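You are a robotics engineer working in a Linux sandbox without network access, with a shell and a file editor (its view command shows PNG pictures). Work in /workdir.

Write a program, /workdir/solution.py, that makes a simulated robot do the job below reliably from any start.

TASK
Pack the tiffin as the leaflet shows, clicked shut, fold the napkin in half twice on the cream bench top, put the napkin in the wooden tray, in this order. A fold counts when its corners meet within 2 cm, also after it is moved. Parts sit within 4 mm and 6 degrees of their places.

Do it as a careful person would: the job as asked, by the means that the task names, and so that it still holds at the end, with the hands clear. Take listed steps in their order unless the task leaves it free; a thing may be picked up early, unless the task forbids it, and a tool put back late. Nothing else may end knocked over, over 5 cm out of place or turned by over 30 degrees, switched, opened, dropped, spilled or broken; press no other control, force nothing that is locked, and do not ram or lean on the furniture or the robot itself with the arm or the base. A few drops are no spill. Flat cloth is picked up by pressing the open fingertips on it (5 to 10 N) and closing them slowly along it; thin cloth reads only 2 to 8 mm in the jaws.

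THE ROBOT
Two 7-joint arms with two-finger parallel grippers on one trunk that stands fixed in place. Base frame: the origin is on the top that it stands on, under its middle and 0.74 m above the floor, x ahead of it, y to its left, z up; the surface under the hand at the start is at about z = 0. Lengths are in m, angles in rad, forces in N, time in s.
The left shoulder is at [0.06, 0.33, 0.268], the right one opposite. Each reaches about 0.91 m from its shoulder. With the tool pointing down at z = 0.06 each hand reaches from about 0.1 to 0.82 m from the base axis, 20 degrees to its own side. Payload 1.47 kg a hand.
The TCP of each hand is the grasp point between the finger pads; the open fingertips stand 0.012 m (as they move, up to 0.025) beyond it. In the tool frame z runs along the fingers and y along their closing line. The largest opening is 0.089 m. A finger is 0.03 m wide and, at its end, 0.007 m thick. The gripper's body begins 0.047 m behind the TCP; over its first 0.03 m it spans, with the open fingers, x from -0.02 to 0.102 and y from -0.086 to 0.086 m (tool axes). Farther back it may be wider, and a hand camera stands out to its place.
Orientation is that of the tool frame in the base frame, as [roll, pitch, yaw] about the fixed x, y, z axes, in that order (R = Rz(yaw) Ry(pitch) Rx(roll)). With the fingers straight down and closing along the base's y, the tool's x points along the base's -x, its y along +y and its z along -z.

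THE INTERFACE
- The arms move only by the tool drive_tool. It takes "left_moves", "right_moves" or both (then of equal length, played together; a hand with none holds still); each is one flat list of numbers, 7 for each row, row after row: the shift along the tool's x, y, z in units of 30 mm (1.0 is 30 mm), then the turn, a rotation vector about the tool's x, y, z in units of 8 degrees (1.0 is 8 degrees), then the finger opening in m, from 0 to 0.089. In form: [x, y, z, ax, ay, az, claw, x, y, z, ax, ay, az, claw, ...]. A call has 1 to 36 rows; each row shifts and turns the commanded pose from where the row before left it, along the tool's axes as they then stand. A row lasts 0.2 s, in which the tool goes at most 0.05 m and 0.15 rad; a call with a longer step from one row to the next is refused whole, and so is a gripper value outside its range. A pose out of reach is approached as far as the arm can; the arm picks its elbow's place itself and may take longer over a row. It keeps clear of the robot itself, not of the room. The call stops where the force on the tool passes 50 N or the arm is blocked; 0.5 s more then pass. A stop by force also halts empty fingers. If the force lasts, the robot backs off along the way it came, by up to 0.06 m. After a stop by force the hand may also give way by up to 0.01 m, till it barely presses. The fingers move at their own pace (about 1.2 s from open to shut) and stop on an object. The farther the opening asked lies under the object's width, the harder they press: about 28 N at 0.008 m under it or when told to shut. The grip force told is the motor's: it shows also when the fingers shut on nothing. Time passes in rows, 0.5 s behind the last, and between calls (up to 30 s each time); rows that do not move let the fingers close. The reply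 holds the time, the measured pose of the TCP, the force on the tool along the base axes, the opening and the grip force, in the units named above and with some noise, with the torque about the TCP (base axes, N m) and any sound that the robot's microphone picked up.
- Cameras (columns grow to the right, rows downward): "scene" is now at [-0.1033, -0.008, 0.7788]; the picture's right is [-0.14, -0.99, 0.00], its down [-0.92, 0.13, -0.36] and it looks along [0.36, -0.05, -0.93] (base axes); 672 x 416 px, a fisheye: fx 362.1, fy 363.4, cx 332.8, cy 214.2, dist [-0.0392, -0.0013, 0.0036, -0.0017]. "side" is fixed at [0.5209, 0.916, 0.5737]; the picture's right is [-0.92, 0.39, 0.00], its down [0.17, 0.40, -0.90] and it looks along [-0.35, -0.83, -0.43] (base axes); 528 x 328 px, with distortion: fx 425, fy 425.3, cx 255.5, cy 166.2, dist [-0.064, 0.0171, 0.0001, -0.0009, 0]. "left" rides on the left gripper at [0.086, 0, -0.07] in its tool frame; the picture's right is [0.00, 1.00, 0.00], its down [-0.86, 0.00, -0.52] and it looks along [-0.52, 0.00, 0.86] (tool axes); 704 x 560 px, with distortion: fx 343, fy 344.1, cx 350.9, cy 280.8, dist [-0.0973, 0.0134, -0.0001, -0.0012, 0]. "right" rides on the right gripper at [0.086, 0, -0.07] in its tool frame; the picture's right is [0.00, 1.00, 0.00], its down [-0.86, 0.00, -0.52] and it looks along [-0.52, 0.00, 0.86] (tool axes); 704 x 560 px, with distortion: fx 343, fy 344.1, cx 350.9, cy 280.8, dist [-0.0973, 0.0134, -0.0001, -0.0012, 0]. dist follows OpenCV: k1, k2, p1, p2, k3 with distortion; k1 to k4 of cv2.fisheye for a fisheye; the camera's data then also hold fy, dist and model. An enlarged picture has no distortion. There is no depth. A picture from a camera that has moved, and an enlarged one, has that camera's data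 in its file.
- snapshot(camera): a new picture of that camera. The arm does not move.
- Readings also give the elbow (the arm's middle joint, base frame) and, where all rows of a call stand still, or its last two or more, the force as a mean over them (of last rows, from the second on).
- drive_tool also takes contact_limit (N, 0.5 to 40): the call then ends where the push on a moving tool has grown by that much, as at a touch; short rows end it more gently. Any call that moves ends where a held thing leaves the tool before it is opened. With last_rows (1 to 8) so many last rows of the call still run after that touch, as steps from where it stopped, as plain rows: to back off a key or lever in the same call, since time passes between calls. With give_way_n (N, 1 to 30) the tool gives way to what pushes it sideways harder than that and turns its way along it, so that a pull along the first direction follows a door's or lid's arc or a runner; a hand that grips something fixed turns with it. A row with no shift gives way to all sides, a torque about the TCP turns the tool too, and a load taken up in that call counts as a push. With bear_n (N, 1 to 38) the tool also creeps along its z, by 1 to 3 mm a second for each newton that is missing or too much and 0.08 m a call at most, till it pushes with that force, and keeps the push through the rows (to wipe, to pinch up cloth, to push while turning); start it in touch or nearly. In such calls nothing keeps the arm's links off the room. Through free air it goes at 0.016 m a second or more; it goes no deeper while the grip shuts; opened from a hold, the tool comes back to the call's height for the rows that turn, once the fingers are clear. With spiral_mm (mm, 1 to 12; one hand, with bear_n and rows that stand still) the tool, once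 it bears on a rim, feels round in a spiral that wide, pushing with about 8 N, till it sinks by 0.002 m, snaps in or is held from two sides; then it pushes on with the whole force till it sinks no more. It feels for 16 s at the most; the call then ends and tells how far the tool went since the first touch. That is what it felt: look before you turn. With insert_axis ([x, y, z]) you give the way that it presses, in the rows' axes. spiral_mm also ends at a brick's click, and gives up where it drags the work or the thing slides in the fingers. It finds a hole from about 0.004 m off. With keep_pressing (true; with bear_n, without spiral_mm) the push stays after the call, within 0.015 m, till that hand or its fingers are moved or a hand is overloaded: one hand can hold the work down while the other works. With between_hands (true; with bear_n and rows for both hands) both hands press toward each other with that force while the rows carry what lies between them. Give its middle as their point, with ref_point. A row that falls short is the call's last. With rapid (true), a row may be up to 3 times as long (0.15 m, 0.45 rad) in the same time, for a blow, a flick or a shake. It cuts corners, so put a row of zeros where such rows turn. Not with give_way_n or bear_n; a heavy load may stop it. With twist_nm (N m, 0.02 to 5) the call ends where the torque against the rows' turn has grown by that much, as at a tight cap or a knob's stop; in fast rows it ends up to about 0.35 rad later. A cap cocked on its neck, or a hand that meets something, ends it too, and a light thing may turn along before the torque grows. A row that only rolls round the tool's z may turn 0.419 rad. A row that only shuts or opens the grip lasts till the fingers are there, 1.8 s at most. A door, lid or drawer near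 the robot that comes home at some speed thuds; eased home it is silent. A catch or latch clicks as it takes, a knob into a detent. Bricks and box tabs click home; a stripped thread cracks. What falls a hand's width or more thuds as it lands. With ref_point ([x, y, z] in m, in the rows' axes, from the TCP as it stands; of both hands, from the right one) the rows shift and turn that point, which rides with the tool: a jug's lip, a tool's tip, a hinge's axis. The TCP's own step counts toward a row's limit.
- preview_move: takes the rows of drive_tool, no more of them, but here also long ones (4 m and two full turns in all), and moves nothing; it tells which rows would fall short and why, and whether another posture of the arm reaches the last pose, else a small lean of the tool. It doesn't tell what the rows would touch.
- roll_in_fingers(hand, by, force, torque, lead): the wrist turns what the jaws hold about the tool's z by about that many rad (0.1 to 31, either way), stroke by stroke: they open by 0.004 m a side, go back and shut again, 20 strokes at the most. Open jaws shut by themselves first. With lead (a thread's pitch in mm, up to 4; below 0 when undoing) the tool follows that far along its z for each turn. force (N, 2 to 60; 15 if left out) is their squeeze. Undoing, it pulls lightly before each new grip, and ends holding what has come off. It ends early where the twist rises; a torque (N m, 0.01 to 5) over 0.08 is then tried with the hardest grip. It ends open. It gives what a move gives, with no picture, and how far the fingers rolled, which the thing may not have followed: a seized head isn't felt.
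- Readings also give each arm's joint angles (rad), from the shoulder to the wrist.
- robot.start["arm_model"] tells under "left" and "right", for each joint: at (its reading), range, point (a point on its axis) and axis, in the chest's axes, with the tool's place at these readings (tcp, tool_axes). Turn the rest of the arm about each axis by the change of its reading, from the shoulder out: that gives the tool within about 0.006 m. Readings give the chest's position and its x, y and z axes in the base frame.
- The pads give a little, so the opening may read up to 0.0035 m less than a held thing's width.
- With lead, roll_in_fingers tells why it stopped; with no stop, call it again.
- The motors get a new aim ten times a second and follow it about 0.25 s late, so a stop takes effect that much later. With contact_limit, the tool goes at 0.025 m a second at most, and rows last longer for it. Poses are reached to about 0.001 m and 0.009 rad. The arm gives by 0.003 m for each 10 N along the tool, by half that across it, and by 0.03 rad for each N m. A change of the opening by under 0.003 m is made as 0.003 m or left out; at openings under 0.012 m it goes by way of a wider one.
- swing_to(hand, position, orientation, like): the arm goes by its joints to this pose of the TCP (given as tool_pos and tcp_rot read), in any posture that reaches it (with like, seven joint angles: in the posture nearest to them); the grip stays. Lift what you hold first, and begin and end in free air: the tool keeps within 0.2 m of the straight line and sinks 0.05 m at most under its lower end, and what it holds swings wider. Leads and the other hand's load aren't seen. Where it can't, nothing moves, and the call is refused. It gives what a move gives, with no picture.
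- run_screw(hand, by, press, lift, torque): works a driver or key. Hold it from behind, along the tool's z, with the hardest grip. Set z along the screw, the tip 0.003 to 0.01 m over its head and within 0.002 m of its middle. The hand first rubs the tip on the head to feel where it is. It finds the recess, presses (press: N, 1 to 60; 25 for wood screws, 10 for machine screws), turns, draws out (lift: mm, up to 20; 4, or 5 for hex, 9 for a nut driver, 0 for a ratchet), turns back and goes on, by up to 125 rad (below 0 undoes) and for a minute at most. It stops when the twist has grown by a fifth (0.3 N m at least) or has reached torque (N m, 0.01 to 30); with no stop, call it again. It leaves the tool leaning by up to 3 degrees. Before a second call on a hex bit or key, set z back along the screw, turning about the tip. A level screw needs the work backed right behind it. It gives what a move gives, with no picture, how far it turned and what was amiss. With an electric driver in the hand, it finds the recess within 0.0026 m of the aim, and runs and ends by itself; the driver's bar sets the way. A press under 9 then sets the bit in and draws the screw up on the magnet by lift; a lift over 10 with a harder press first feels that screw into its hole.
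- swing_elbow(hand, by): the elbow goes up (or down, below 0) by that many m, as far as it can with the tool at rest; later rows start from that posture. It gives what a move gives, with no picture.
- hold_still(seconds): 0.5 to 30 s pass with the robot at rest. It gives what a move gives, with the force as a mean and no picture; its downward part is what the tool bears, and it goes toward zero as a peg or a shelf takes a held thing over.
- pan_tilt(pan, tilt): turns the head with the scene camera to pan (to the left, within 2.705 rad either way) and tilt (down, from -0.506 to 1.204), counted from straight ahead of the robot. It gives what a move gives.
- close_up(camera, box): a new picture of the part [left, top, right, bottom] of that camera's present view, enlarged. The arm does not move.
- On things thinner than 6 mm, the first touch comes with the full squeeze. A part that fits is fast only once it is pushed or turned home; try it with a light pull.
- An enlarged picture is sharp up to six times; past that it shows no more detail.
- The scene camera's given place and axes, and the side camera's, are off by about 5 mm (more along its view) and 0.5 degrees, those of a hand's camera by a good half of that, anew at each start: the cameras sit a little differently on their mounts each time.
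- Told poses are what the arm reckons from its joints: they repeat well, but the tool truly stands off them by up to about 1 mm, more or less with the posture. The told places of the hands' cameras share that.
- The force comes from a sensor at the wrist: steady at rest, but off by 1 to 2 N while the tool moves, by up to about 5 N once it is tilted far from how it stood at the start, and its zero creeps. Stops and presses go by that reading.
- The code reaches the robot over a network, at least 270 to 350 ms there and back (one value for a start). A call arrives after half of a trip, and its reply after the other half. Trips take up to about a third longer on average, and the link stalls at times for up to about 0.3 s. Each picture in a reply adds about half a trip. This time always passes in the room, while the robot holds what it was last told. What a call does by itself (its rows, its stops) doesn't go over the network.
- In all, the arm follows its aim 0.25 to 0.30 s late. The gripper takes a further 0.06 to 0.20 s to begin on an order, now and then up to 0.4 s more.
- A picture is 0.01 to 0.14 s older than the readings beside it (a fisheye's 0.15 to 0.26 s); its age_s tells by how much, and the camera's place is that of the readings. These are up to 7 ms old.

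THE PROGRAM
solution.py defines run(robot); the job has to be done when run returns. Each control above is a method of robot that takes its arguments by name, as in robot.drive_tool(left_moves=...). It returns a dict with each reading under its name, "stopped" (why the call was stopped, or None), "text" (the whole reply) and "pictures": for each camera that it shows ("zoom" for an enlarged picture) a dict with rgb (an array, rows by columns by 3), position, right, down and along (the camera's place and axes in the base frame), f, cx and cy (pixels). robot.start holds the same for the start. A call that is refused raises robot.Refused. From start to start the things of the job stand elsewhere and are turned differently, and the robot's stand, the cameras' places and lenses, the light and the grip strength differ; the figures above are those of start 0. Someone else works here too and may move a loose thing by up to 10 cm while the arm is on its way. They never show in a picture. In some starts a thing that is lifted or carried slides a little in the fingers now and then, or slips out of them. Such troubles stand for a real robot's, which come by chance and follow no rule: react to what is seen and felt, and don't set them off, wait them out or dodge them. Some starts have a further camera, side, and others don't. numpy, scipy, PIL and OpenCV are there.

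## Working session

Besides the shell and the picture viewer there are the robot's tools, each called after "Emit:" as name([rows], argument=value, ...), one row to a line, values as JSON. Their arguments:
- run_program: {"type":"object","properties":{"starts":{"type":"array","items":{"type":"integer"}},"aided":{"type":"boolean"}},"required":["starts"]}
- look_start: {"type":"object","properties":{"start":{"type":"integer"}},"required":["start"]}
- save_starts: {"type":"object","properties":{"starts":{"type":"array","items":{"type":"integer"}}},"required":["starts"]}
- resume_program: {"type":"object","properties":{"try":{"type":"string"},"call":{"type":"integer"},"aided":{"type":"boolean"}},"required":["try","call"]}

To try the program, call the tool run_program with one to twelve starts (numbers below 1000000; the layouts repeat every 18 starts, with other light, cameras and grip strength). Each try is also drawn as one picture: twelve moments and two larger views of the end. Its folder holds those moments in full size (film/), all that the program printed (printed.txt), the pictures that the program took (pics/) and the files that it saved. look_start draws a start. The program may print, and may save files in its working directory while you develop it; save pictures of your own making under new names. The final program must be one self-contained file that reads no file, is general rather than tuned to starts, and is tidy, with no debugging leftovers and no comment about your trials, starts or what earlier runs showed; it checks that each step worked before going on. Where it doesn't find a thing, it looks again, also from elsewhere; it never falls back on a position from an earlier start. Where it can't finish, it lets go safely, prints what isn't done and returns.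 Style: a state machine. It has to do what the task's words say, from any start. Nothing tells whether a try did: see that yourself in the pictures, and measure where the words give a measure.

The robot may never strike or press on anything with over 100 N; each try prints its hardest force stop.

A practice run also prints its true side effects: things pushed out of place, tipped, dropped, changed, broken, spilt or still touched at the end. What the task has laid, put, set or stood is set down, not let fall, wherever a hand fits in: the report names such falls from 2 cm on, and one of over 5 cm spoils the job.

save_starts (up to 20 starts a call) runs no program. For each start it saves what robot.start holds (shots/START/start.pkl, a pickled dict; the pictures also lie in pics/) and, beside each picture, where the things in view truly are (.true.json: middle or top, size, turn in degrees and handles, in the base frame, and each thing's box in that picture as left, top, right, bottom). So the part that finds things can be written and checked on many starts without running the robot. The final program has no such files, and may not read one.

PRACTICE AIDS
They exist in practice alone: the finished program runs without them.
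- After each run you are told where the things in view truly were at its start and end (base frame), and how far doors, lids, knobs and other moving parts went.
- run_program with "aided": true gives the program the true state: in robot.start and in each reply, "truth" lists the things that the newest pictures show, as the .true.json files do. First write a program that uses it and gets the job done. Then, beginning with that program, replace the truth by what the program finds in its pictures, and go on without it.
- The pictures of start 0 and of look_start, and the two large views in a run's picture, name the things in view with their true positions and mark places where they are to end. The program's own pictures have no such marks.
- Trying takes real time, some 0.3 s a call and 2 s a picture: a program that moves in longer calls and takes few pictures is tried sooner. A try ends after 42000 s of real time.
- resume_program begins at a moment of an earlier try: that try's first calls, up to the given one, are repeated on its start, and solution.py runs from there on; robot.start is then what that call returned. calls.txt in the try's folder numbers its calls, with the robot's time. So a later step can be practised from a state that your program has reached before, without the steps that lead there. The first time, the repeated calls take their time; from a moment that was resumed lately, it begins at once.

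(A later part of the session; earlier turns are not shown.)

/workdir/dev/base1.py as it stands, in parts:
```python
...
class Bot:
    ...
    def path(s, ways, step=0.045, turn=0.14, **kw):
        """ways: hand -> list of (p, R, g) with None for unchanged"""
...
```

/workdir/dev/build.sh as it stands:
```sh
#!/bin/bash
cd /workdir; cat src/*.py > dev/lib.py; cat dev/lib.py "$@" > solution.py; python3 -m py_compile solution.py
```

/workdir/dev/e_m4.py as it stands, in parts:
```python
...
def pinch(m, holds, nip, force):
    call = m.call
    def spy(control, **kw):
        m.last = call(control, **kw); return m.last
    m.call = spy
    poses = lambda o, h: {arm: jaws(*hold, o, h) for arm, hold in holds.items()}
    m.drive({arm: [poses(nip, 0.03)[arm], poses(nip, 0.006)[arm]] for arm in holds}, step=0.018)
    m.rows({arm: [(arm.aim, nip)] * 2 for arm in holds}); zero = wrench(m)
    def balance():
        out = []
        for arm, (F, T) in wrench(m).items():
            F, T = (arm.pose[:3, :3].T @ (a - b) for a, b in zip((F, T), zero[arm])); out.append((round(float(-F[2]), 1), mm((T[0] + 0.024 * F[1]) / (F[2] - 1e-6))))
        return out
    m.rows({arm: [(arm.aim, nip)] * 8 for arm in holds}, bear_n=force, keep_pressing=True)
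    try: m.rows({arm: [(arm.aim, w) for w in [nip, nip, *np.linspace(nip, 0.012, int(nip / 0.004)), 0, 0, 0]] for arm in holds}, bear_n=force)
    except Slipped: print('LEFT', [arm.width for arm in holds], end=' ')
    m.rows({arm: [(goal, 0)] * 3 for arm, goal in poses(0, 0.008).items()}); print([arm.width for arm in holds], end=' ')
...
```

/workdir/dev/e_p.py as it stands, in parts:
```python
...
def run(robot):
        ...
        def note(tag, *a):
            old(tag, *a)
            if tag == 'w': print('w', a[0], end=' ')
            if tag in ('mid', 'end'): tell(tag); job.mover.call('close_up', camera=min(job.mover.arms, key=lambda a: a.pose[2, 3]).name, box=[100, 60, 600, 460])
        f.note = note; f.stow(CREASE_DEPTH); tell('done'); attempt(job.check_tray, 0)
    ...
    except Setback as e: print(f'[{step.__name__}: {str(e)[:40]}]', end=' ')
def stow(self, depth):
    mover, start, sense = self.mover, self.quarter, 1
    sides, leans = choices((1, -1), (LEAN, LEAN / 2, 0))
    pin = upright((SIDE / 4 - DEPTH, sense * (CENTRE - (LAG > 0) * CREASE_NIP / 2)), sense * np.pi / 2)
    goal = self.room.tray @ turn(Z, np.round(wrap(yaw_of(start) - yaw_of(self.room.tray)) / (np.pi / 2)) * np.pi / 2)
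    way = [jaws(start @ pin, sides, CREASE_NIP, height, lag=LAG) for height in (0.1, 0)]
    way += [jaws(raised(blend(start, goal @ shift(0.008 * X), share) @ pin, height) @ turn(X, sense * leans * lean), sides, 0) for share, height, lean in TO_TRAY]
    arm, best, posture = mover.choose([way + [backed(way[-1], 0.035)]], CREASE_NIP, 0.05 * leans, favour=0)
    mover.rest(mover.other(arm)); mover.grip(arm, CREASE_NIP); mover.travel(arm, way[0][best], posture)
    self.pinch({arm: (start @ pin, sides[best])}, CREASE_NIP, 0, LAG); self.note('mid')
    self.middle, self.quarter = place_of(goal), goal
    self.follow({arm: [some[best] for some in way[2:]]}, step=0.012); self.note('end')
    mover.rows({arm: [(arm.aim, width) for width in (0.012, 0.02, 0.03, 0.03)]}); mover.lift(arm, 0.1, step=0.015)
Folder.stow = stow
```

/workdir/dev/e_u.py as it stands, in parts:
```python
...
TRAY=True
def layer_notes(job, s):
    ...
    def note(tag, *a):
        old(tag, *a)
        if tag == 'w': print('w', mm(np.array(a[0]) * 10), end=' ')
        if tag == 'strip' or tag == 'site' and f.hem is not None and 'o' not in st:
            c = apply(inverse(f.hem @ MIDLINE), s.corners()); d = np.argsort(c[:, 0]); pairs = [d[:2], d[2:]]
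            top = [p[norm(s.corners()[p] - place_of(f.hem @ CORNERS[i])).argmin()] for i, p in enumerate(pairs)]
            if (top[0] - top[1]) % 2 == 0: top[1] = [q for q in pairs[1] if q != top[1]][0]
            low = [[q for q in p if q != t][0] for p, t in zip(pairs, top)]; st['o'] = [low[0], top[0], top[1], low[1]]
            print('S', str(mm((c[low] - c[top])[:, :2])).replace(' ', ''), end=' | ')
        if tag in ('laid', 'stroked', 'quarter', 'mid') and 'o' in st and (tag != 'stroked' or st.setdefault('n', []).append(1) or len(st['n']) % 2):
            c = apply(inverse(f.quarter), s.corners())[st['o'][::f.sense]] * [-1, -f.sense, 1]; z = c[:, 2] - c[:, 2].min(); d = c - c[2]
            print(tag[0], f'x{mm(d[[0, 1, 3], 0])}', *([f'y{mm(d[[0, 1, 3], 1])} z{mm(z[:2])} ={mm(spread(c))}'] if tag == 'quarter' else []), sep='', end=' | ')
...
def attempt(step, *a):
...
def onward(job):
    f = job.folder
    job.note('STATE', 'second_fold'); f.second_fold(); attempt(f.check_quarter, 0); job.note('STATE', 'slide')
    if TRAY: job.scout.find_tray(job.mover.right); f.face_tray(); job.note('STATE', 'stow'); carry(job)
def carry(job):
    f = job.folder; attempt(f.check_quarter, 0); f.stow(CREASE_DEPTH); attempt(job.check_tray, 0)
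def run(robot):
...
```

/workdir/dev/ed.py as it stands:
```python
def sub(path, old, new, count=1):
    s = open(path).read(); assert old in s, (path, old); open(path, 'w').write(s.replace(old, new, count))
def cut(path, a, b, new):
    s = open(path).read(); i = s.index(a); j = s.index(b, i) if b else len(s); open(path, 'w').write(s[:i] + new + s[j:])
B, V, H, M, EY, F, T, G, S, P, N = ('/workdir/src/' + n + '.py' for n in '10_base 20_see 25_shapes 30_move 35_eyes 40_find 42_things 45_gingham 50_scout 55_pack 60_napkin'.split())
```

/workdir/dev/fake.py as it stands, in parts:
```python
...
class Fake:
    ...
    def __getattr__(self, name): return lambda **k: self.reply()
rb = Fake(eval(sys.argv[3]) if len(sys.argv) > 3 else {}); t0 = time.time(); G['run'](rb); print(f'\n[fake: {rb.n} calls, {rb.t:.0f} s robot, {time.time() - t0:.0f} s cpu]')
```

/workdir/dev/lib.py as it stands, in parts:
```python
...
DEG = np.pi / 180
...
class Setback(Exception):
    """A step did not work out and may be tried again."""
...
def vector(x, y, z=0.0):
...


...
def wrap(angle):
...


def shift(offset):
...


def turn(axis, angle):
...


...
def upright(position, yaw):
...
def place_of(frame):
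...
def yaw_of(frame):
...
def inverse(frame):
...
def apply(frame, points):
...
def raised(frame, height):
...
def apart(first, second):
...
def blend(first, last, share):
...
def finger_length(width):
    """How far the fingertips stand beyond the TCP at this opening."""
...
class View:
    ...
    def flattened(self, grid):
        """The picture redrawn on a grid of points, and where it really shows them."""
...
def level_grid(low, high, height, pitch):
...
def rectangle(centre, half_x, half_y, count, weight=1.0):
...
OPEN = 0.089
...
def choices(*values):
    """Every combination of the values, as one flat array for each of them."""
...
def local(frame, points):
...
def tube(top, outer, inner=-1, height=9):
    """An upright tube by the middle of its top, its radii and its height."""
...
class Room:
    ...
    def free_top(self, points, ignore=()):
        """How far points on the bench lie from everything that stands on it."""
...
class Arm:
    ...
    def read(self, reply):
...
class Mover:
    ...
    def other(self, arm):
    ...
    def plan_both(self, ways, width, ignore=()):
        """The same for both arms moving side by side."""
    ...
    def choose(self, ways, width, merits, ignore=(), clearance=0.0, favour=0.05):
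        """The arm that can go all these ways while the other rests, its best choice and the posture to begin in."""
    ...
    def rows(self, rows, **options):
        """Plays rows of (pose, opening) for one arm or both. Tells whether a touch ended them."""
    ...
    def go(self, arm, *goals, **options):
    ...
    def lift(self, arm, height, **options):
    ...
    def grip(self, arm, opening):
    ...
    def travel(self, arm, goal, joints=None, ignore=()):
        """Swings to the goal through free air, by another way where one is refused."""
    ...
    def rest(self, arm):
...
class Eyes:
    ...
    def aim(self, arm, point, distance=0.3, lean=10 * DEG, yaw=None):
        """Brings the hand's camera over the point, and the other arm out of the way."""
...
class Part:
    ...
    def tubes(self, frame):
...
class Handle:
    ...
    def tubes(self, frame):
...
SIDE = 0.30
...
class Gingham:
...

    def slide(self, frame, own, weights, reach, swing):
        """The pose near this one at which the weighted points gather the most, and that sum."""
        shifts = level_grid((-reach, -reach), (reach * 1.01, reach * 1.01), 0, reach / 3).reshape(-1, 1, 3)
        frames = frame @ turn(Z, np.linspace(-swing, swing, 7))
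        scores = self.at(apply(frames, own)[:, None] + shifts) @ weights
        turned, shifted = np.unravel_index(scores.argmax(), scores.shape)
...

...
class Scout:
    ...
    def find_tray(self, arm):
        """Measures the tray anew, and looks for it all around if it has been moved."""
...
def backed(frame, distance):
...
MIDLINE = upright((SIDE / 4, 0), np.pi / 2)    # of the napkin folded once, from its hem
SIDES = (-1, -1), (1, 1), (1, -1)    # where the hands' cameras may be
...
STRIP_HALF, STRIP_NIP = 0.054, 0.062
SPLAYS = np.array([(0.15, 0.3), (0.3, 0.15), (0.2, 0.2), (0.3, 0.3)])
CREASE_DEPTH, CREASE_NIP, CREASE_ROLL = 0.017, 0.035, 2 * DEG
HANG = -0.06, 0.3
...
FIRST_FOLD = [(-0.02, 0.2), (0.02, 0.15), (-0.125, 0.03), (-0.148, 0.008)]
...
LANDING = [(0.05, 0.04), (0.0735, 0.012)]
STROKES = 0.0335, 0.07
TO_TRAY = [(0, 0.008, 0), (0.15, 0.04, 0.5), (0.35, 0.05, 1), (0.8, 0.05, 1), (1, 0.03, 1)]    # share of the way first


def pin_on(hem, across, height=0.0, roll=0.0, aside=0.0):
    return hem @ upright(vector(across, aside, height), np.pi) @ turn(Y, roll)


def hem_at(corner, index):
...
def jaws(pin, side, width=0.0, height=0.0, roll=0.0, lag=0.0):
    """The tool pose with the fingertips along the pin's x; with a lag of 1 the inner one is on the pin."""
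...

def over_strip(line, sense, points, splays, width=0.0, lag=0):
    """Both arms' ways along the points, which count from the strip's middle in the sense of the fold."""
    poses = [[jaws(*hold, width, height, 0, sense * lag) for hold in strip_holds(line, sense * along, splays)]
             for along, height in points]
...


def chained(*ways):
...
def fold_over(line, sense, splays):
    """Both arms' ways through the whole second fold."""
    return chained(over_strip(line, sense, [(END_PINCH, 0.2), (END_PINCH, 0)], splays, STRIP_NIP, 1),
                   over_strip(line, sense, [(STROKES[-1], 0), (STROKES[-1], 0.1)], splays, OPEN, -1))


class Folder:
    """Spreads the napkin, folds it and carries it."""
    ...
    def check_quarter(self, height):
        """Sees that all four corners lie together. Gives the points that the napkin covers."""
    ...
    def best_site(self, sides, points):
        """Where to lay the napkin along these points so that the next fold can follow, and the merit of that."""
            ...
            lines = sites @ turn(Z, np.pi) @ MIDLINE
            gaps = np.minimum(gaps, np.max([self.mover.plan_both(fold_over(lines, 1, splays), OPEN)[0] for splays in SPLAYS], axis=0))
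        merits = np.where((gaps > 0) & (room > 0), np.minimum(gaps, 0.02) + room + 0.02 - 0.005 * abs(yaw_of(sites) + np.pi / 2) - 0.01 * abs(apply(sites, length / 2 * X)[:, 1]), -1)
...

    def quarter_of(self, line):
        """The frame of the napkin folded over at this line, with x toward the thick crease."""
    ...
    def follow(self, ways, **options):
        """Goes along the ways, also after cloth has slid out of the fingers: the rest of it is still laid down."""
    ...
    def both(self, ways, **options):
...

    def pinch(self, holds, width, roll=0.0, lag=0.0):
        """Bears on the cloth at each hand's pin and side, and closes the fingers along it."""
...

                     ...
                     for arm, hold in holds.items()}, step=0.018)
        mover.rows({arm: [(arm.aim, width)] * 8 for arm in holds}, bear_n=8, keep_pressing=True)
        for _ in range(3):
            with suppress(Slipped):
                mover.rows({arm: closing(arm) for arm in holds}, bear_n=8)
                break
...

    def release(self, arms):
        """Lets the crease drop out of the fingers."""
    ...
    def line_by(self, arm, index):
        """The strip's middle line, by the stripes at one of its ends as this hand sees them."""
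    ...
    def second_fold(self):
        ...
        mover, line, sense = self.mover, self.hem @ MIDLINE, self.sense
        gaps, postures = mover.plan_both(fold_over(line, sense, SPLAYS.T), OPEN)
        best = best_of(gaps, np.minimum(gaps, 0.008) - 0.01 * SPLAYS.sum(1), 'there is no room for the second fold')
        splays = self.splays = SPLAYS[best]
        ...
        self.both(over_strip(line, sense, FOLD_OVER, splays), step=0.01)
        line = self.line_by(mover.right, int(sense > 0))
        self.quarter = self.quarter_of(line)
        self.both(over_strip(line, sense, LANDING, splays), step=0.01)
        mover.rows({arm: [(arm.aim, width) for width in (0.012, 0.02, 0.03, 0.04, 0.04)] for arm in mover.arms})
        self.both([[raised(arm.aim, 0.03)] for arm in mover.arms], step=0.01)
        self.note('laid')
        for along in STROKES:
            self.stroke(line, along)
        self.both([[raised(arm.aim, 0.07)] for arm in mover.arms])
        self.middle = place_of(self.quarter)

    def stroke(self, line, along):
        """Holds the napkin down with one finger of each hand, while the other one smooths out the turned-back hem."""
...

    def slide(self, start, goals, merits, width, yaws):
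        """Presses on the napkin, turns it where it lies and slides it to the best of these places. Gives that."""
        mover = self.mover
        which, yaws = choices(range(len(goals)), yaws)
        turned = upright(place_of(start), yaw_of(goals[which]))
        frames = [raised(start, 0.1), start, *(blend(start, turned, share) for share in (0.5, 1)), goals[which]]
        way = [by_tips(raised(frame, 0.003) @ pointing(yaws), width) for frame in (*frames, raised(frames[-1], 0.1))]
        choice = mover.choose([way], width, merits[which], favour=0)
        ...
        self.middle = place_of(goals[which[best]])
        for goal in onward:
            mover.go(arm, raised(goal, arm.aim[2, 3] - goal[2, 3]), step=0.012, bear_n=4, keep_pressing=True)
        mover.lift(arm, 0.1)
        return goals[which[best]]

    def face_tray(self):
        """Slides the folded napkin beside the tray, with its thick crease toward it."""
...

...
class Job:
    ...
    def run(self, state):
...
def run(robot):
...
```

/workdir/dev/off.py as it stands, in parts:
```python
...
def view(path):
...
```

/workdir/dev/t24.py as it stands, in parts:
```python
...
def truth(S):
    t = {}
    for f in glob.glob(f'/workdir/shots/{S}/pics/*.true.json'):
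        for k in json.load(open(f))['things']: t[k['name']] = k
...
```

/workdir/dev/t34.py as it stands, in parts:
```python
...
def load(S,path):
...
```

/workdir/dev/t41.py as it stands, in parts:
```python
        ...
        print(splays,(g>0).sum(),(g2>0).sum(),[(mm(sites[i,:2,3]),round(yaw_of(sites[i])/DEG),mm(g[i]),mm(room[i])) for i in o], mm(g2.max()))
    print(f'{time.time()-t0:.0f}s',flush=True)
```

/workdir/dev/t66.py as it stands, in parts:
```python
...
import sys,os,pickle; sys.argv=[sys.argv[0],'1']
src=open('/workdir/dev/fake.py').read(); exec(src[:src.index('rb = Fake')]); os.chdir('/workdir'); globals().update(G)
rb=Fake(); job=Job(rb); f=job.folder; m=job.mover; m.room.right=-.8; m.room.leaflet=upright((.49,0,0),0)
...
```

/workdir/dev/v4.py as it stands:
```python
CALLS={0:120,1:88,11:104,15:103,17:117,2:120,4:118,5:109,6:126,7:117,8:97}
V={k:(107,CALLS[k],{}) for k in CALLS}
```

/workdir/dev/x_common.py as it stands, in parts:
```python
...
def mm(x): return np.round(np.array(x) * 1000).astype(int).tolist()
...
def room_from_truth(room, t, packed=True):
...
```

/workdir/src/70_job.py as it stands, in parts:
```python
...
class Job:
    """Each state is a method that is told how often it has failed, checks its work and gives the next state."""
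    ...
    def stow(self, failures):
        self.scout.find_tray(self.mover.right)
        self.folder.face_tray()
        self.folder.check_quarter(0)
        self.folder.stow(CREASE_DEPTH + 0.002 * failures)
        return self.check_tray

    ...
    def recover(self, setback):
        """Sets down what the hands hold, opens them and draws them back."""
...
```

```bash
cd /workdir && cat > dev/t67.py <<'E'
# top views: t67.py out path:x,y,z,yaw ...
import sys; sys.path.insert(0,'dev')
from off import *
out=[]
for a in sys.argv[2:]:
    p,r=a.split(':'); x,y,z,yaw=map(float,r.split(',')); v=view(p)
    g=apply(upright((x,y,z),yaw*DEG),level_grid((-.1,-.1),(.1,.1),0,.0003)); out.append(v.flattened(g)[0].astype(np.uint8))
cv2.imwrite(sys.argv[1],np.clip(np.hstack(out)[...,::-1]*1.4,0,255).astype(np.uint8))
E
python3 dev/t67.py v/t67.png runs/120_start1/pics/179_zoom.png:0.292,-0.216,0.003,-84 runs/120_start1/pics/196_zoom.png:0.305,-0.46,0.008,-96
```

```text
(no output)
```

View /workdir/v/t67.png

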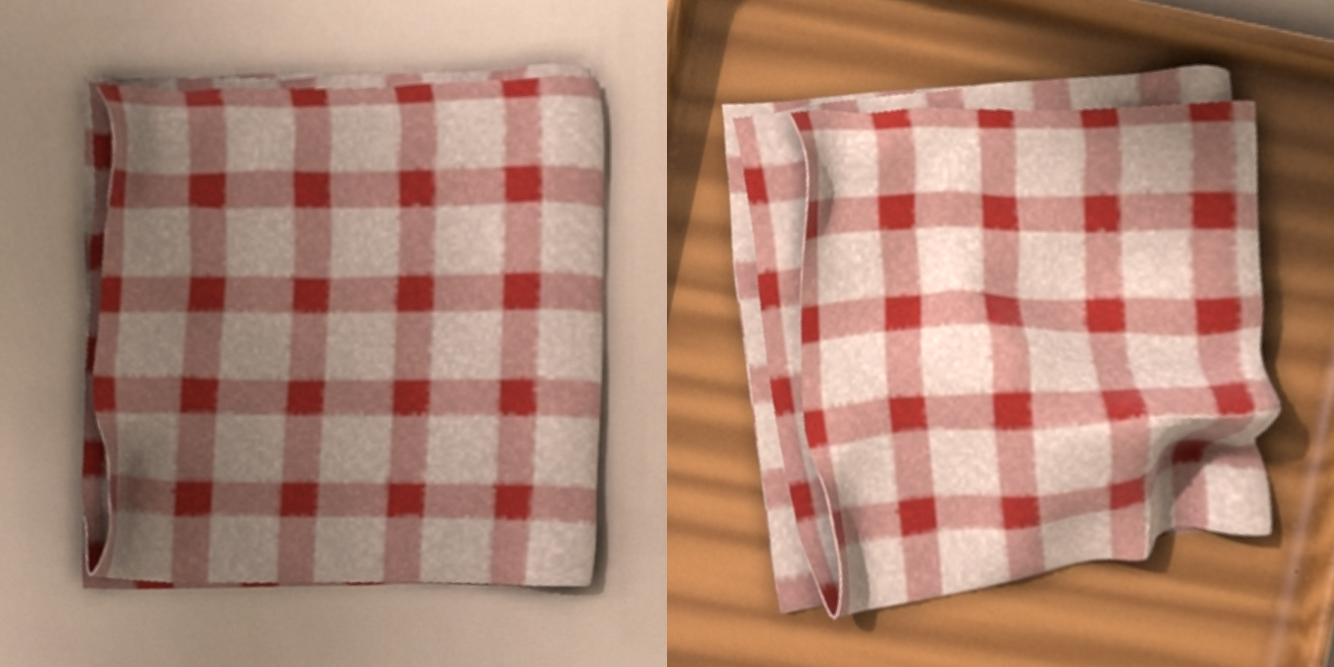

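```bash
cd /workdir; PYTHONPATH=dev python3 - <<'E'
from ed import *
sub(N, "def pinch(self, holds, width, roll=0.0, lag=0.0):", "def pinch(self, holds, width, roll=0.0, lag=0.0, force=8):")
sub(N, "* 8 for arm in holds}, bear_n=8,", "* 8 for arm in holds}, bear_n=force,")
sub(N, "for arm in holds}, bear_n=8)", "for arm in holds}, bear_n=force)")
sub('dev/e_p.py', "CREASE_NIP, 0, LAG)", "CREASE_NIP, 0, LAG, FORCE)")
E
cat > dev/v6.py <<'E'
CREASE_NIP, DEPTH, CENTRE, LAG, LEAN, FORCE = 0.062, 0.011, 0.025, 1, 0, 22
TO_TRAY = [(0, 0.008, 0), (0.15, 0.04, 0.5), (0.35, 0.045, 1), (0.7, 0.045, 1), (0.85, 0.03, 1), (1, 0.015, 1)]
E
dev/build.sh dev/x_common.py dev/x_job.py dev/e_p.py dev/v6.py && python3 -c "import solution"
```

```text
(no output)
```

Emit:
resume_program(try="113_start1", call=138, aided=true)

```text
start 1: the program ran to its end; ended at 408 s after 23 calls; force stops 0; side effects: none; picture: runs/121_start1/film.png
truly, at the start (base frame, m): tiffin carrier middle [0.271, 0.029, 0.077], turned -91.0 degrees; yellow tin middle [0.462, 0.327, 0.029], turned -92.0 degrees; green tin middle [0.457, 0.207, 0.029], turned -92.0 degrees; red tin middle [0.345, 0.332, 0.029], turned -92.0 degrees; pickle pot middle [0.257, 0.372, 0.022], turned -92.0 degrees; steel cover middle [0.336, 0.185, 0.022], turned 90.0 degrees; tiffin spoon middle [0.206, 0.372, 0.066], turned -92.0 degrees; salt pot middle [0.254, 0.308, 0.027], turned -92.0 degrees; pickle lid middle [0.251, 0.245, 0.016], turned 88.0 degrees; carrying handle middle [0.156, 0.197, 0.014], turned 128.0 degrees; salt lid middle [0.249, 0.177, 0.016], turned 88.0 degrees; napkin middle [0.356, -0.18, 0.014], its own corners [[0.338, -0.231, 0.001], [0.256, -0.178, 0.03], [0.315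, -0.033, 0.001], [0.505, -0.216, 0.003]], 41% lying open; cream bench top top [0.332, -0.075, 0.0], turned 90.0 degrees; napkin tray top [0.317, -0.454, 0.005], turned -84.0 degrees; leaflet middle [0.603, -0.175, 0.133], turned -87.0 degrees; yellow chopping board middle [0.345, 0.272, 0.023], turned -92.0 degrees
truly, at the end (base frame, m): tiffin carrier middle [0.38, 0.52, 0.077], turned -91.0 degrees; yellow tin middle [0.462, 0.327, 0.029], turned -92.0 degrees; green tin middle [0.457, 0.207, 0.029], turned -92.0 degrees; red tin middle [0.345, 0.332, 0.029], turned -92.0 degrees; pickle pot middle [0.257, 0.372, 0.022], turned -92.0 degrees; steel cover middle [0.336, 0.185, 0.022], turned 90.0 degrees; tiffin spoon middle [0.206, 0.372, 0.066], turned -92.0 degrees; salt pot middle [0.254, 0.308, 0.027], turned -92.0 degrees; pickle lid middle [0.251, 0.245, 0.016], turned 88.0 degrees; carrying handle middle [0.156, 0.197, 0.014], turned 128.0 degrees; salt lid middle [0.249, 0.177, 0.016], turned 88.0 degrees; napkin middle [0.305, -0.458, 0.009], its own corners [[0.246, -0.389, 0.017], [0.247, -0.372, 0.006], [0.245, -0.371, 0.007], [0.247, -0.373, 0.008]], 25% lying open; cream bench top top [0.332, -0.075, 0.0], turned 90.0 degrees; napkin tray top [0.317, -0.454, 0.005], turned -84.0 degrees; wooden tray middle [0.317, -0.454, 0.011], turned -84.0 degrees; leaflet middle [0.603, -0.175, 0.133], turned -87.0 degrees
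w [0.0032] mid [[-12,-5,10],[-2,-2,1],[-5,-5,-1]] 17 [-78, -93, 2] | end [[-19,0,11],[-4,-2,1],[-2,-3,-1]] 22 [-93, -65, 8] | done [[-18,1,10],[-2,-2,1],[-1,-2,-1]] 21 [-93, -64, 8] |
```

```bash
cd /workdir; python3 dev/mont.py v/m121.png 3 480 $(ls runs/121_start1/pics/*_zoom.png | tail -3)
```

```text
(no output)
```

View /workdir/v/m121.png

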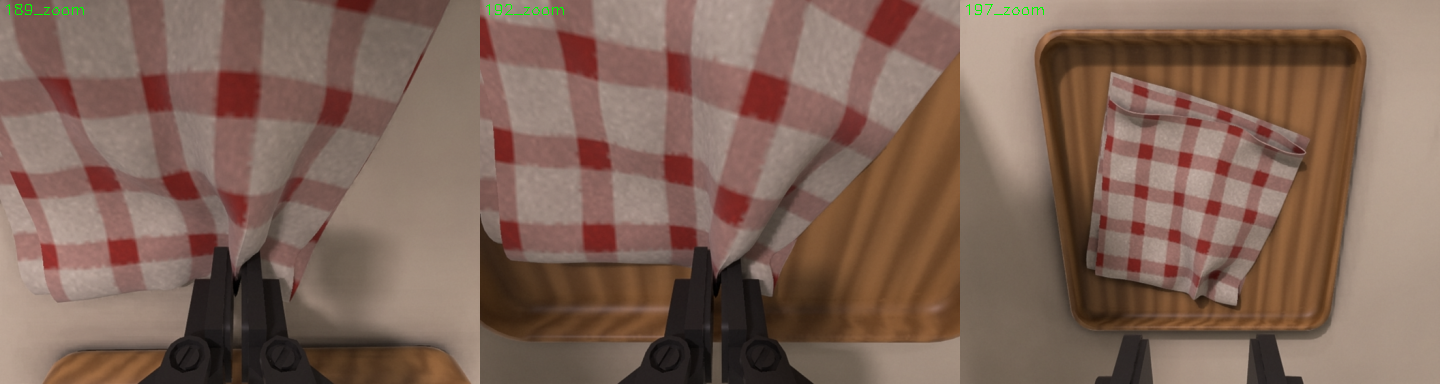

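```bash
cd /workdir; python3 - <<'E'
s=open('/workdir/dev/e_p.py').read(); s=s[:s.index('def stow(self')]
s+='''def stow(self, depth):
    mover, sense = self.mover, 1
    tray = self.room.tray @ turn(Z, np.round(wrap(yaw_of(self.quarter) - yaw_of(self.room.tray)) / (np.pi / 2)) * np.pi / 2)
    start = tray @ upright((-0.26, -0.05 * sense), -sense * 35 * DEG)
    self.quarter = self.slide(raised(self.quarter, -self.quarter[2, 3]), start[None], np.zeros(1), 0.05, np.arange(0, 360, 30) * DEG)
    self.note('STATE', 'stow'); self.check_quarter(0); start = self.quarter
    sides, leans, splays = choices((1, -1), (LEAN, LEAN / 2, 0), (0, 0.1, -0.1))
    pin = upright((SIDE / 4, sense * SIDE / 4), sense * np.pi / 4) @ shift(-DEPTH * X) @ turn(X, splays)
    way = [jaws(start @ pin, sides, CREASE_NIP, height, lag=1) for height in (0.1, 0, 0.008)]
    way += [jaws(tray @ upright((x, sense * y), sense * yaw * DEG) @ turn(X, splays), sides, 0, height, leans * lean) for x, y, yaw, height, lean in TO_TRAY]
    arm, best, posture = mover.choose([way + [backed(way[-1], 0.035)]], CREASE_NIP * 0.5, 0.05 * leans - 0.4 * abs(splays), favour=0)
    mover.rest(mover.other(arm)); mover.grip(arm, CREASE_NIP); mover.travel(arm, way[0][best], posture)
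    self.pinch({arm: (start @ pin[best], sides[best])}, CREASE_NIP, ROLL * DEG, 1); self.note('mid')
    self.middle, self.quarter = place_of(tray), tray
    self.follow({arm: [some[best] for some in way[3:]]}, step=0.012); self.note('end')
    self.release([arm])
Folder.stow = stow
'''
open('/workdir/dev/e_p.py','w').write(s.replace('box=[100, 60, 600, 460]','box=[200, 170, 500, 410]'))
E
cat > dev/v6.py <<'E'
CREASE_NIP, DEPTH, LEAN, ROLL = 0.042, 0.028, 0.3, 2
TO_TRAY = [(-0.135, -0.045, 10, 0.045, 0.5), (-0.08, -0.04, 10, 0.055, 1), (0.0, -0.025, 20, 0.055, 1), (0.045, 0.025, 40, 0.045, 1), (0.068, 0.068, 45, 0.03, 1)]
E
dev/build.sh dev/x_common.py dev/x_job.py dev/e_p.py dev/v6.py && python3 -c "import solution"
```

```text
(no output)
```

Emit:
resume_program(try="113_start1", call=138, aided=true)

```text
start 1: the program ran to its end; ended at 434 s after 36 calls; force stops 0; side effects: none; picture: runs/122_start1/film.png
truly, at the start (base frame, m): tiffin carrier middle [0.271, 0.029, 0.077], turned -91.0 degrees; yellow tin middle [0.462, 0.327, 0.029], turned -92.0 degrees; green tin middle [0.457, 0.207, 0.029], turned -92.0 degrees; red tin middle [0.345, 0.332, 0.029], turned -92.0 degrees; pickle pot middle [0.257, 0.372, 0.022], turned -92.0 degrees; steel cover middle [0.336, 0.185, 0.022], turned 90.0 degrees; tiffin spoon middle [0.206, 0.372, 0.066], turned -92.0 degrees; salt pot middle [0.254, 0.308, 0.027], turned -92.0 degrees; pickle lid middle [0.251, 0.245, 0.016], turned 88.0 degrees; carrying handle middle [0.156, 0.197, 0.014], turned 128.0 degrees; salt lid middle [0.249, 0.177, 0.016], turned 88.0 degrees; napkin middle [0.356, -0.18, 0.014], its own corners [[0.338, -0.231, 0.001], [0.256, -0.178, 0.03], [0.315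, -0.033, 0.001], [0.505, -0.216, 0.003]], 41% lying open; cream bench top top [0.332, -0.075, 0.0], turned 90.0 degrees; napkin tray top [0.317, -0.454, 0.005], turned -84.0 degrees; leaflet middle [0.603, -0.175, 0.133], turned -87.0 degrees; yellow chopping board middle [0.345, 0.272, 0.023], turned -92.0 degrees
truly, at the end (base frame, m): tiffin carrier middle [0.38, 0.52, 0.077], turned -91.0 degrees; yellow tin middle [0.462, 0.327, 0.029], turned -92.0 degrees; green tin middle [0.457, 0.207, 0.029], turned -92.0 degrees; red tin middle [0.345, 0.332, 0.029], turned -92.0 degrees; pickle pot middle [0.257, 0.372, 0.022], turned -92.0 degrees; steel cover middle [0.336, 0.185, 0.022], turned 90.0 degrees; tiffin spoon middle [0.206, 0.372, 0.066], turned -92.0 degrees; salt pot middle [0.254, 0.308, 0.027], turned -92.0 degrees; pickle lid middle [0.251, 0.245, 0.016], turned 88.0 degrees; carrying handle middle [0.156, 0.197, 0.014], turned 128.0 degrees; salt lid middle [0.249, 0.177, 0.016], turned 88.0 degrees; napkin middle [0.317, -0.475, 0.007], its own corners [[0.235, -0.425, 0.016], [0.232, -0.42, 0.006], [0.227, -0.419, 0.007], [0.23, -0.42, 0.008]], 26% lying open; cream bench top top [0.332, -0.075, 0.0], turned 90.0 degrees; napkin tray top [0.317, -0.454, 0.005], turned -84.0 degrees; wooden tray middle [0.317, -0.454, 0.011], turned -84.0 degrees; leaflet middle [0.603, -0.175, 0.133], turned -87.0 degrees
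w [0.0023] mid [[-7,-6,10],[-2,-2,1],[-5,-6,-1]] 14 [-74, -77, 2] | end [[-7,-7,9],[-1,-3,1],[-1,-5,-1]] 13 [-47, -87, 8] | done [[-7,-7,9],[-1,-3,1],[-1,-5,-1]] 13 [-47, -87, 8] |
```

```bash
cd /workdir; python3 dev/mont.py v/m122.png 4 400 $(ls runs/122_start1/pics/*_zoom.png | tail -4)
```

```text
(no output)
```

View /workdir/v/m122.png

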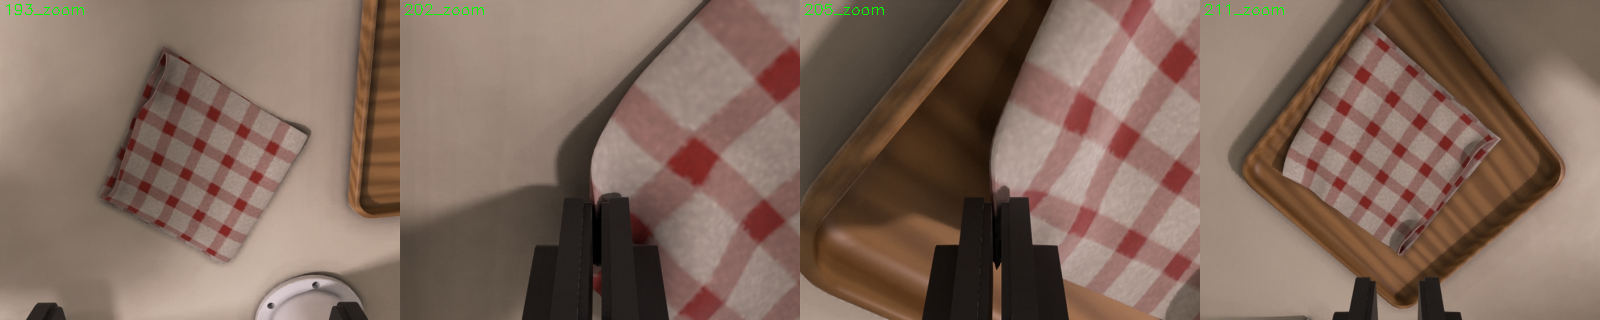

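```bash
cd /workdir; cp src/60_napkin.py dev/60_napkin_v122.py; PYTHONPATH=dev python3 - <<'E'
from ed import *
sub(N, "def pinch(self, holds, width, roll=0.0, lag=0.0, force=8):", "def pinch(self, holds, width, roll=0.0, lag=0.0):")
sub(N, "* 8 for arm in holds}, bear_n=force,", "* 8 for arm in holds}, bear_n=8,")
sub(N, "for arm in holds}, bear_n=force)", "for arm in holds}, bear_n=8)")
sub(N, "CREASE_DEPTH, CREASE_NIP, CREASE_ROLL = 0.017, 0.035, 2 * DEG", "TIP_DEPTH, TIP_NIP = 0.028, 0.042")
sub(N, "SPLAYS = np.array([(0.15, 0.3), (0.3, 0.15), (0.2, 0.2), (0.3, 0.3)])", "SPLAYS = np.array([(0.2, 0.2), (0.1, 0.3), (0.3, 0.1), (0, 0.4), (0.4, 0), (0.3, 0.3)])")
sub(N, "STROKES = 0.0335, 0.07\n", "STROKES, STROKE_ROLL, DRAW_BACK = (0.0335, 0.072), 1 * DEG, 0.06\n")
cut(N, "TO_TRAY = [", "\n\n\ndef pin_on", """INTO_TRAY = [(-0.08, -0.04, 10, 0.055), (0, -0.025, 20, 0.055), (0.035, 0.02, 36, 0.045), (0.054, 0.058, 42, 0.03)]    # x, y, degrees, height""")
sub(N, '''def over_strip(line, sense, points, splays, width=0.0, lag=0):''', '''def over_strip(line, sense, points, splays, width=0.0, lag=0, roll=0.0):''')
sub(N, "poses = [[jaws(*hold, width, height, 0, sense * lag)", "poses = [[jaws(*hold, width, height, sense * roll, sense * lag)")
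sub(N, "over_strip(line, sense, [(STROKES[-1], 0), (STROKES[-1], 0.1)], splays, OPEN, -1))", "over_strip(line, sense, [LANDING[-1], (LANDING[-1][0], 0.05)], splays))")
sub(N, "self.mover.plan_both(fold_over(lines, 1, splays), OPEN)", "self.mover.plan_both(fold_over(lines, 1, splays), STRIP_NIP)")
sub(N, "mover.plan_both(fold_over(line, sense, SPLAYS.T), OPEN)", "mover.plan_both(fold_over(line, sense, SPLAYS.T), STRIP_NIP)")
sub(N, "np.minimum(gaps, 0.008) - 0.01 * SPLAYS.sum(1)", "np.minimum(gaps, 0.008) - 0.02 * SPLAYS.max(1)")
E
grep -n "def cut" -A6 dev/ed.py; grep -n "INTO_TRAY" -B1 -A4 src/60_napkin.py | head -20; python3 -c "
import sys; sys.path.insert(0,'dev')
import subprocess; subprocess.run(['dev/build.sh'])
from lib import *
line=upright((.3,0,0),np.pi)
for roll in (0,.1):
  p=over_strip(line,1,[(0.03,0)],(0,0),.089,-1,roll)[0][0]; print([np.round(apply(p,(0,y,finger_length(.089))),4) for y in (-.0445,.0445)])
"
```

```text
3:def cut(path, a, b, new):
4-    s = open(path).read(); i = s.index(a); j = s.index(b, i) if b else len(s); open(path, 'w').write(s[:i] + new + s[j:])
5-B, V, H, M, EY, F, T, G, S, P, N = ('/workdir/src/' + n + '.py' for n in '10_base 20_see 25_shapes 30_move 35_eyes 40_find 42_things 45_gingham 50_scout 55_pack 60_napkin'.split())
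21-STROKES, STROKE_ROLL, DRAW_BACK = (0.0335, 0.072), 1 * DEG, 0.06
22:INTO_TRAY = [(-0.08, -0.04, 10, 0.055), (0, -0.025, 20, 0.055), (0.035, 0.02, 36, 0.045), (0.054, 0.058, 42, 0.03)]    # x, y, degrees, height
23-
24-
25-def pin_on(hem, across, height=0.0, roll=0.0, aside=0.0):
26-    return hem @ upright(vector(across, aside, height), np.pi) @ turn(Y, roll)
[array([ 0.181,  0.054, -0.   ]), array([0.27 , 0.054, 0.   ])]
[array([0.1814, 0.054 , 0.0089]), array([0.27 , 0.054, 0.   ])]
```

```bash
cd /workdir && PYTHONPATH=dev python3 - <<'E'
from ed import *
sub(N, """INTO_TRAY = [(-0.08, -0.04, 10, 0.055), (0, -0.025, 20, 0.055), (0.035, 0.02, 36, 0.045), (0.054, 0.058, 42, 0.03)]    # x, y, degrees, height""",
"""INTO_TRAY = [((0, -0.025, 0.055), 20 * DEG), ((0.035, 0.02, 0.045), 36 * DEG), ((0.054, 0.058, 0.03), 42 * DEG)]""")
sub(N, """        line = self.line_by(mover.right, int(sense > 0))
        self.quarter = self.quarter_of(line)
""", """        line = self.line_by(mover.right, int(sense > 0))
""")
sub(N, """        self.note('laid')
        for along in STROKES:
            self.stroke(line, along)
        self.both([[raised(arm.aim, 0.07)] for arm in mover.arms])
        self.middle = place_of(self.quarter)
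""", """        self.quarter = self.quarter_of(line @ shift(-sense * DRAW_BACK * X))
        self.middle = place_of(self.quarter)
        self.note('laid')
        self.stroke(line, STROKES[0], DRAW_BACK)
        self.stroke(line, STROKES[1] - DRAW_BACK, 0)
        self.both([[raised(arm.aim, 0.07)] for arm in mover.arms])
""")
cut(N, "    def stroke(self", "    def slide(self", '''    def stroke(self, line, along, back):
        """Draws the napkin back and holds it with one finger of each hand, while the other smooths out the hem."""
        mover, over = self.mover, partial(over_strip, line, self.sense, splays=self.splays, lag=-1, roll=STROKE_ROLL)
        stages = [(along - some, 0) for some in np.arange(0, back + 0.001, 0.006)]
        stages += [(along - back, width) for width in (0, 0.012, *np.linspace(0.012, OPEN, 20), OPEN)]
        ways = chained(*[over([(at, 0)], width=width) for at, width in stages])
        mover.rows({arm: [(arm.aim, 0)] * 2 for arm in mover.arms})
        self.both(over([(along, 0.035), (along, 0.009)]), step=0.015)
        mover.rows({arm: [(arm.aim, 0)] * 8 for arm in mover.arms}, bear_n=4, keep_pressing=True)
        mover.rows({arm: [(shift(place_of(goal - way[0])) @ arm.aim, width) for goal, (_, width) in zip(way, stages)]
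                    for arm, way in zip(mover.arms, ways)}, bear_n=4, keep_pressing=True)
        self.both([[raised(arm.aim, 0.03)] for arm in mover.arms], step=0.015)
        self.note('stroked')

''')
sub(N, '''        """Presses on the napkin, turns it where it lies and slides it to the best of these places. Gives that."""
        mover = self.mover
        which, yaws = choices(range(len(goals)), yaws)
        turned = upright(place_of(start), yaw_of(goals[which]))
        frames = [raised(start, 0.1), start, *(blend(start, turned, share) for share in (0.5, 1)), goals[which]]
''', '''        """Presses on the napkin and slides it to the best of these places, turning it where there is most room."""
        mover, stops = self.mover, np.linspace(place_of(start), place_of(goals), 6)
        pivots = stops[self.room.free_top(stops).argmax(0), range(len(goals))]
        which, yaws = choices(range(len(goals)), yaws)
        swing = wrap(yaw_of(goals[which]) - yaw_of(start))
        frames = [raised(start, 0.1), start, *(upright(pivots[which], yaw_of(start) + share * swing) for share in (0, 0.5, 1)), goals[which]]
''')
sub(N, '''        for goal in onward:
            mover.go(arm, raised(goal, arm.aim[2, 3] - goal[2, 3]), step=0.012, bear_n=4, keep_pressing=True)
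        mover.lift(arm, 0.1)
        return goals[which[best]]
''', '''        mover.go(arm, *(raised(goal, arm.aim[2, 3] - goal[2, 3]) for goal in onward), step=0.012, bear_n=4, keep_pressing=True)
        mover.lift(arm, 0.1)
        return which[best]
''')
cut(N, "    def face_tray(self", None, '''    def tip_of(self, quarter):
        """The frame of the folded napkin's closed corner, with x pointing out of it."""
        return quarter @ upright((SIDE / 4, self.sense * SIDE / 4), self.sense * np.pi / 4)

    def to_tray(self, quarter, tray, depth, side, lean, splay):
        """The pin at the closed corner, and the hand's way from there over the rim to the tray's far corner."""
        pin = self.tip_of(quarter) @ shift(-depth * X) @ turn(X, splay)
        way = [jaws(pin, side, TIP_NIP, height, lag=1) for height in (0.1, 0)]
        way += [jaws(shift(out * pin[..., :3, 0]) @ pin, side, 0, height, lean * out / 0.1)
                for out, height in ((0, 0.008), (0.04, 0.045), (0.1, 0.055))]
        way += [jaws(tray @ upright(np.multiply(point, (1, self.sense, 1)), self.sense * yaw) @ turn(X, splay), side, roll=lean)
                for point, yaw in INTO_TRAY]
        return pin, way + [backed(way[-1], 0.035)]

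    def face_tray(self):
        """Slides the folded napkin beside the tray, with its closed corner toward it. Gives the tray, as seen from there."""
        sides, distances, asides, yaws = choices(np.arange(4) * np.pi / 2, (0.148, 0.165), (-0.045, -0.02, 0.005, 0.03), (10, -5))
        trays = self.room.tray @ turn(Z, sides)
        goals = trays @ upright(vector(-distances, self.sense * asides), self.sense * yaws * DEG) @ inverse(self.tip_of(np.eye(4)))
        outline = rectangle(0 * Z, SIDE / 4, SIDE / 4, 12)[:, :3]
        room = np.minimum(self.room.free_top(apply(goals, outline)).min(1), 0.015)
        start = raised(self.quarter, -self.quarter[2, 3])
        merits = 3 * room - 0.1 * distances - 0.1 * asides + 0.0002 * yaws - 0.05 * apart(goals, start)
        best = self.slide(start, goals, merits, 0.05, np.arange(0, 360, 30) * DEG)
        self.quarter = goals[best]
        return trays[best]

    def stow(self, tray, depth):
        """Sweeps the closed corner, where all layers meet, into the fingers and trails the napkin into the tray."""
        mover = self.mover
        sides, leans, splays = choices((1, -1), (0.3, 0.15, 0, -0.2), (0, 0.1, -0.1, 0.2, -0.2, 0.3, -0.3))
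        pins, way = self.to_tray(self.quarter, tray, depth, sides, leans, splays)
        choice = mover.choose([way], TIP_NIP, 0.05 * leans - 0.4 * abs(splays), favour=0)
        if not choice:
            raise Setback('there is no way to the tray')
        arm, best, posture = choice
        self.note('stow', arm.name, sides[best], leans[best], splays[best])
        mover.rest(mover.other(arm))
        mover.grip(arm, TIP_NIP)
        mover.travel(arm, way[0][best], posture)
        self.pinch({arm: (pins[best], sides[best])}, TIP_NIP, 2 * DEG, 1)
        self.note('mid')
        self.middle, self.quarter = place_of(tray), tray
        self.follow({arm: [some[best] for some in way[3:-1]]}, step=0.012)
        self.note('end')
        self.release([arm])
''')
sub('src/70_job.py', """        self.folder.face_tray()
        self.folder.check_quarter(0)
        self.folder.stow(CREASE_DEPTH + 0.002 * failures)""", """        tray = self.folder.face_tray()
        self.folder.check_quarter(0)
        self.folder.stow(tray, TIP_DEPTH + 0.003 * failures)""")
sub('dev/e_u.py', """    if TRAY: job.scout.find_tray(job.mover.right); f.face_tray(); job.note('STATE', 'stow'); carry(job)
def carry(job):
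    f = job.folder; attempt(f.check_quarter, 0); f.stow(CREASE_DEPTH); attempt(job.check_tray, 0)""",
"""    if not TRAY: return
    job.scout.find_tray(job.mover.right); tray = f.face_tray(); job.note('STATE', 'stow')
    for n in range(3):
        attempt(f.check_quarter, 0)
        try: f.stow(tray, TIP_DEPTH + 0.003 * n); break
        except Setback as e: print('[stow', str(e)[:40], ']', end=' '); job.recover(e)
    attempt(job.check_tray, 0)""")
sub('dev/e_u.py', "('laid', 'stroked', 'quarter', 'mid')", "('quarter',)")
E
cat > dev/t68.py <<'E'
# offline: sites for both folds and the way to the tray in all layouts (tiffin parked on the board)
import sys,os,pickle,json,glob,time; sys.argv=[sys.argv[0],'1']
src=open('/workdir/dev/fake.py').read(); exec(src[:src.index('rb = Fake')]); os.chdir('/workdir'); globals().update(G)
for S in range(18):
    t={}
    for p in glob.glob(f'shots/{S}/pics/*.true.json'):
        d=json.load(open(p)); t.update({x['name']:x for x in (d if isinstance(d,list) else d['things'])})
    rb=Fake(); job=Job(rb); f=job.folder; m=job.mover; room_from_truth(m.room,t); b=m.room.board
    m.room.tubes.pop('carrier'); m.room.tubes['tiffin']=[tube(apply(b,(0.02,0.03,0.2)),0.09)]; t0=time.time()
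    site,merit=max((f.best_site(sides,FIRST_FOLD) for sides in SIDES),key=lambda x:x[1]); line=site@turn(Z,np.pi)@MIDLINE
    gaps=m.plan_both(fold_over(line,1,SPLAYS.T),STRIP_NIP)[0]; f.sense=1; f.quarter=f.quarter_of(line@shift(-DRAW_BACK*X))
    print(S,'leaf',mm(m.room.leaflet[:2,3]),'tray',mm(m.room.tray[:2,3]),'line',mm(place_of(line)[:2]),round(wrap(yaw_of(line)+np.pi)/DEG),mm(merit),mm(np.maximum(gaps,0)),f'{time.time()-t0:.0f}s',end=' ')
    f.note=lambda *a: print(*a,end=' ')
    m.rest=m.grip=m.travel=m.go=m.rows=m.lift=f.pinch=f.follow=f.release=lambda *a,**k:None
    try:
        tray=f.face_tray(); print(mm(local(tray,place_of(f.tip_of(f.quarter)))[:2]),end=' '); f.stow(tray,TIP_DEPTH)
    except Setback as e: print(e,end='')
    print()
E
dev/build.sh dev/x_common.py dev/x_job.py dev/e_u.py dev/v4.py && python3 dev/t68.py
```

```text
Still running in the background as job /tmp/bash_jobs.1000/9cb9aa24c190 (pid 24580).
```

```bash
sleep 60; cat /tmp/bash_jobs.1000/9cb9aa24c190/stdout /tmp/bash_jobs.1000/9cb9aa24c190/stderr; ps aux | grep t68 | head -3
```

```text
0 leaf [493, -270] tray [311, -555] line [290, -125] 0 58 [7, 12, 0, 6, 0, 19] 33s slide left [22, -170, 0] -136 [-148, -45] stow right 1 0.15 0.0 mid end 
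1 leaf [507, -180] tray [317, -454] line [290, -114] 0 58 [7, 12, 0, 4, 0, 19] 31s slide left [-23, -93, 0] -119 [-148, -20] stow right -1 0.3 -0.1 mid end 
2 leaf [502, 3] tray [319, -227] line [275, 8] 0 51 [12, 1, 12, 1, 5, 1] 28s slide left [-13, 15, 0] -123 [-148, -45] stow right 1 0.3 0.0 mid end 
3 leaf [495, 15] tray [329, -225] line [290, -5] 0 53 [12, 1, 12, 13, 13, 1] 28s slide right [-9, 32, 0] -125 [-148, -45] stow right 1 0.3 0.0 mid end 
4 leaf [496, -142] tray [312, -454] line [290, -114] 0 58 [7, 12, 0, 4, 0, 19] 32s slide left [-18, -85, 0] -127 [-148, -45] stow right -1 0.3 -0.1 mid end 
5 leaf [519, 80] tray [326, -224] line [305, 11] 0 51 [12, 12, 12, 6, 13, 14] 29s slide right [-36, 15, 0] -123 [-148, -45] stow right 1 0.3 0.0 mid end 
6 leaf [481, -260] tray [260, -611] line [305, -151] 0 57 [8, 12, 0, 13, 0, 19] 28s slide right [22, -209, 0] -143 [-148, 30] stow right -1 0.15 0.0 mid end 
7 leaf [502, 68] tray [332, -260] line [303, -11] -10 52 [12, 2, 12, 9, 13, 2] 28s slide right [-20, 1, 0] -115 [-148, -45] stow right 1 0.15 0.0 mid end 
8 leaf [483, 35] tray [315, -224] line [275, -4] 0 52 [12, 12, 11, 4, 9, 11] 28s slide right [-8, 32, 0] -125 [-148, -45] stow right 1 0.3 0.0 mid end 
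9 leaf [490, 3] tray [308, -254] line [288, -20] -10 54 [12, 12, 12, 0, 13, 16] 27s slide right [25, 24, 0] -127 [-148, -45] stow right 1 0.15 0.0 mid end 
10 leaf [503, -188] tray [308, -428] line [290, -118] 0 58 [7, 12, 0, 5, 0, 19] 30s slide left [-32, -63, 0] -119 [-148, -20] stow right 1 0.3 -0.1 mid end 
11 leaf [506, -99] tray [307, -456] line [290, -116] 0 58 [7, 12, 0, 4, 0, 19] 30s slide left [-16, -92, 0] -117 [-148, 5] stow right -1 0.3 -0.1 mid end 
12 leaf [497, -128] tray [326, -447] line [290, -137] 0 57 [7, 12, 0, 8, 0, 19] 29s slide left [-17, -59, 0] -124 [-148, -45] stow right -1 0.3 -0.1 mid end 
13 leaf [505, 46] tray [316, -258] line [303, -9] -10 52 [12, 3, 12, 10, 13, 3] 26s slide left [-31, 2, 0] -116 [-148, -45] stow right 1 0.15 0.0 mid end 
14 leaf [495, 20] tray [308, -240] line [275, -5] 0 52 [12, 12, 11, 4, 9, 11] 27s slide left [-29, 14, 0] -122 [-148, -45] stow right 1 0.15 0.0 mid end 
15 leaf [484, 28] tray [313, -199] line [247, 20] 10 46 [6, 2, 9, 5, 0, 2] 27s slide right [-25, 21, 0] -125 [-148, -45] stow right 1 0.3 0.0 mid end 
16 leaf [482, 39] tray [320, -253] line [275, -18] 0 52 [9, 12, 12, 3, 13, 15] 28s slide left [5, 20, 0] -127 [-148, -45] stow right 1 0.15 0.0 mid end 
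17 leaf [459, 64] tray [264, -183] line [247, 51] 10 43 [4, 3, 11, 9, 6, 11] 26s slide left [-53, 15, 0] -130 [-148, -45] stow left 1 0.3 0.0 mid end 
agent    24612  0.0  0.0   4320  2604 ?        S    01:51   0:00 grep t68
```

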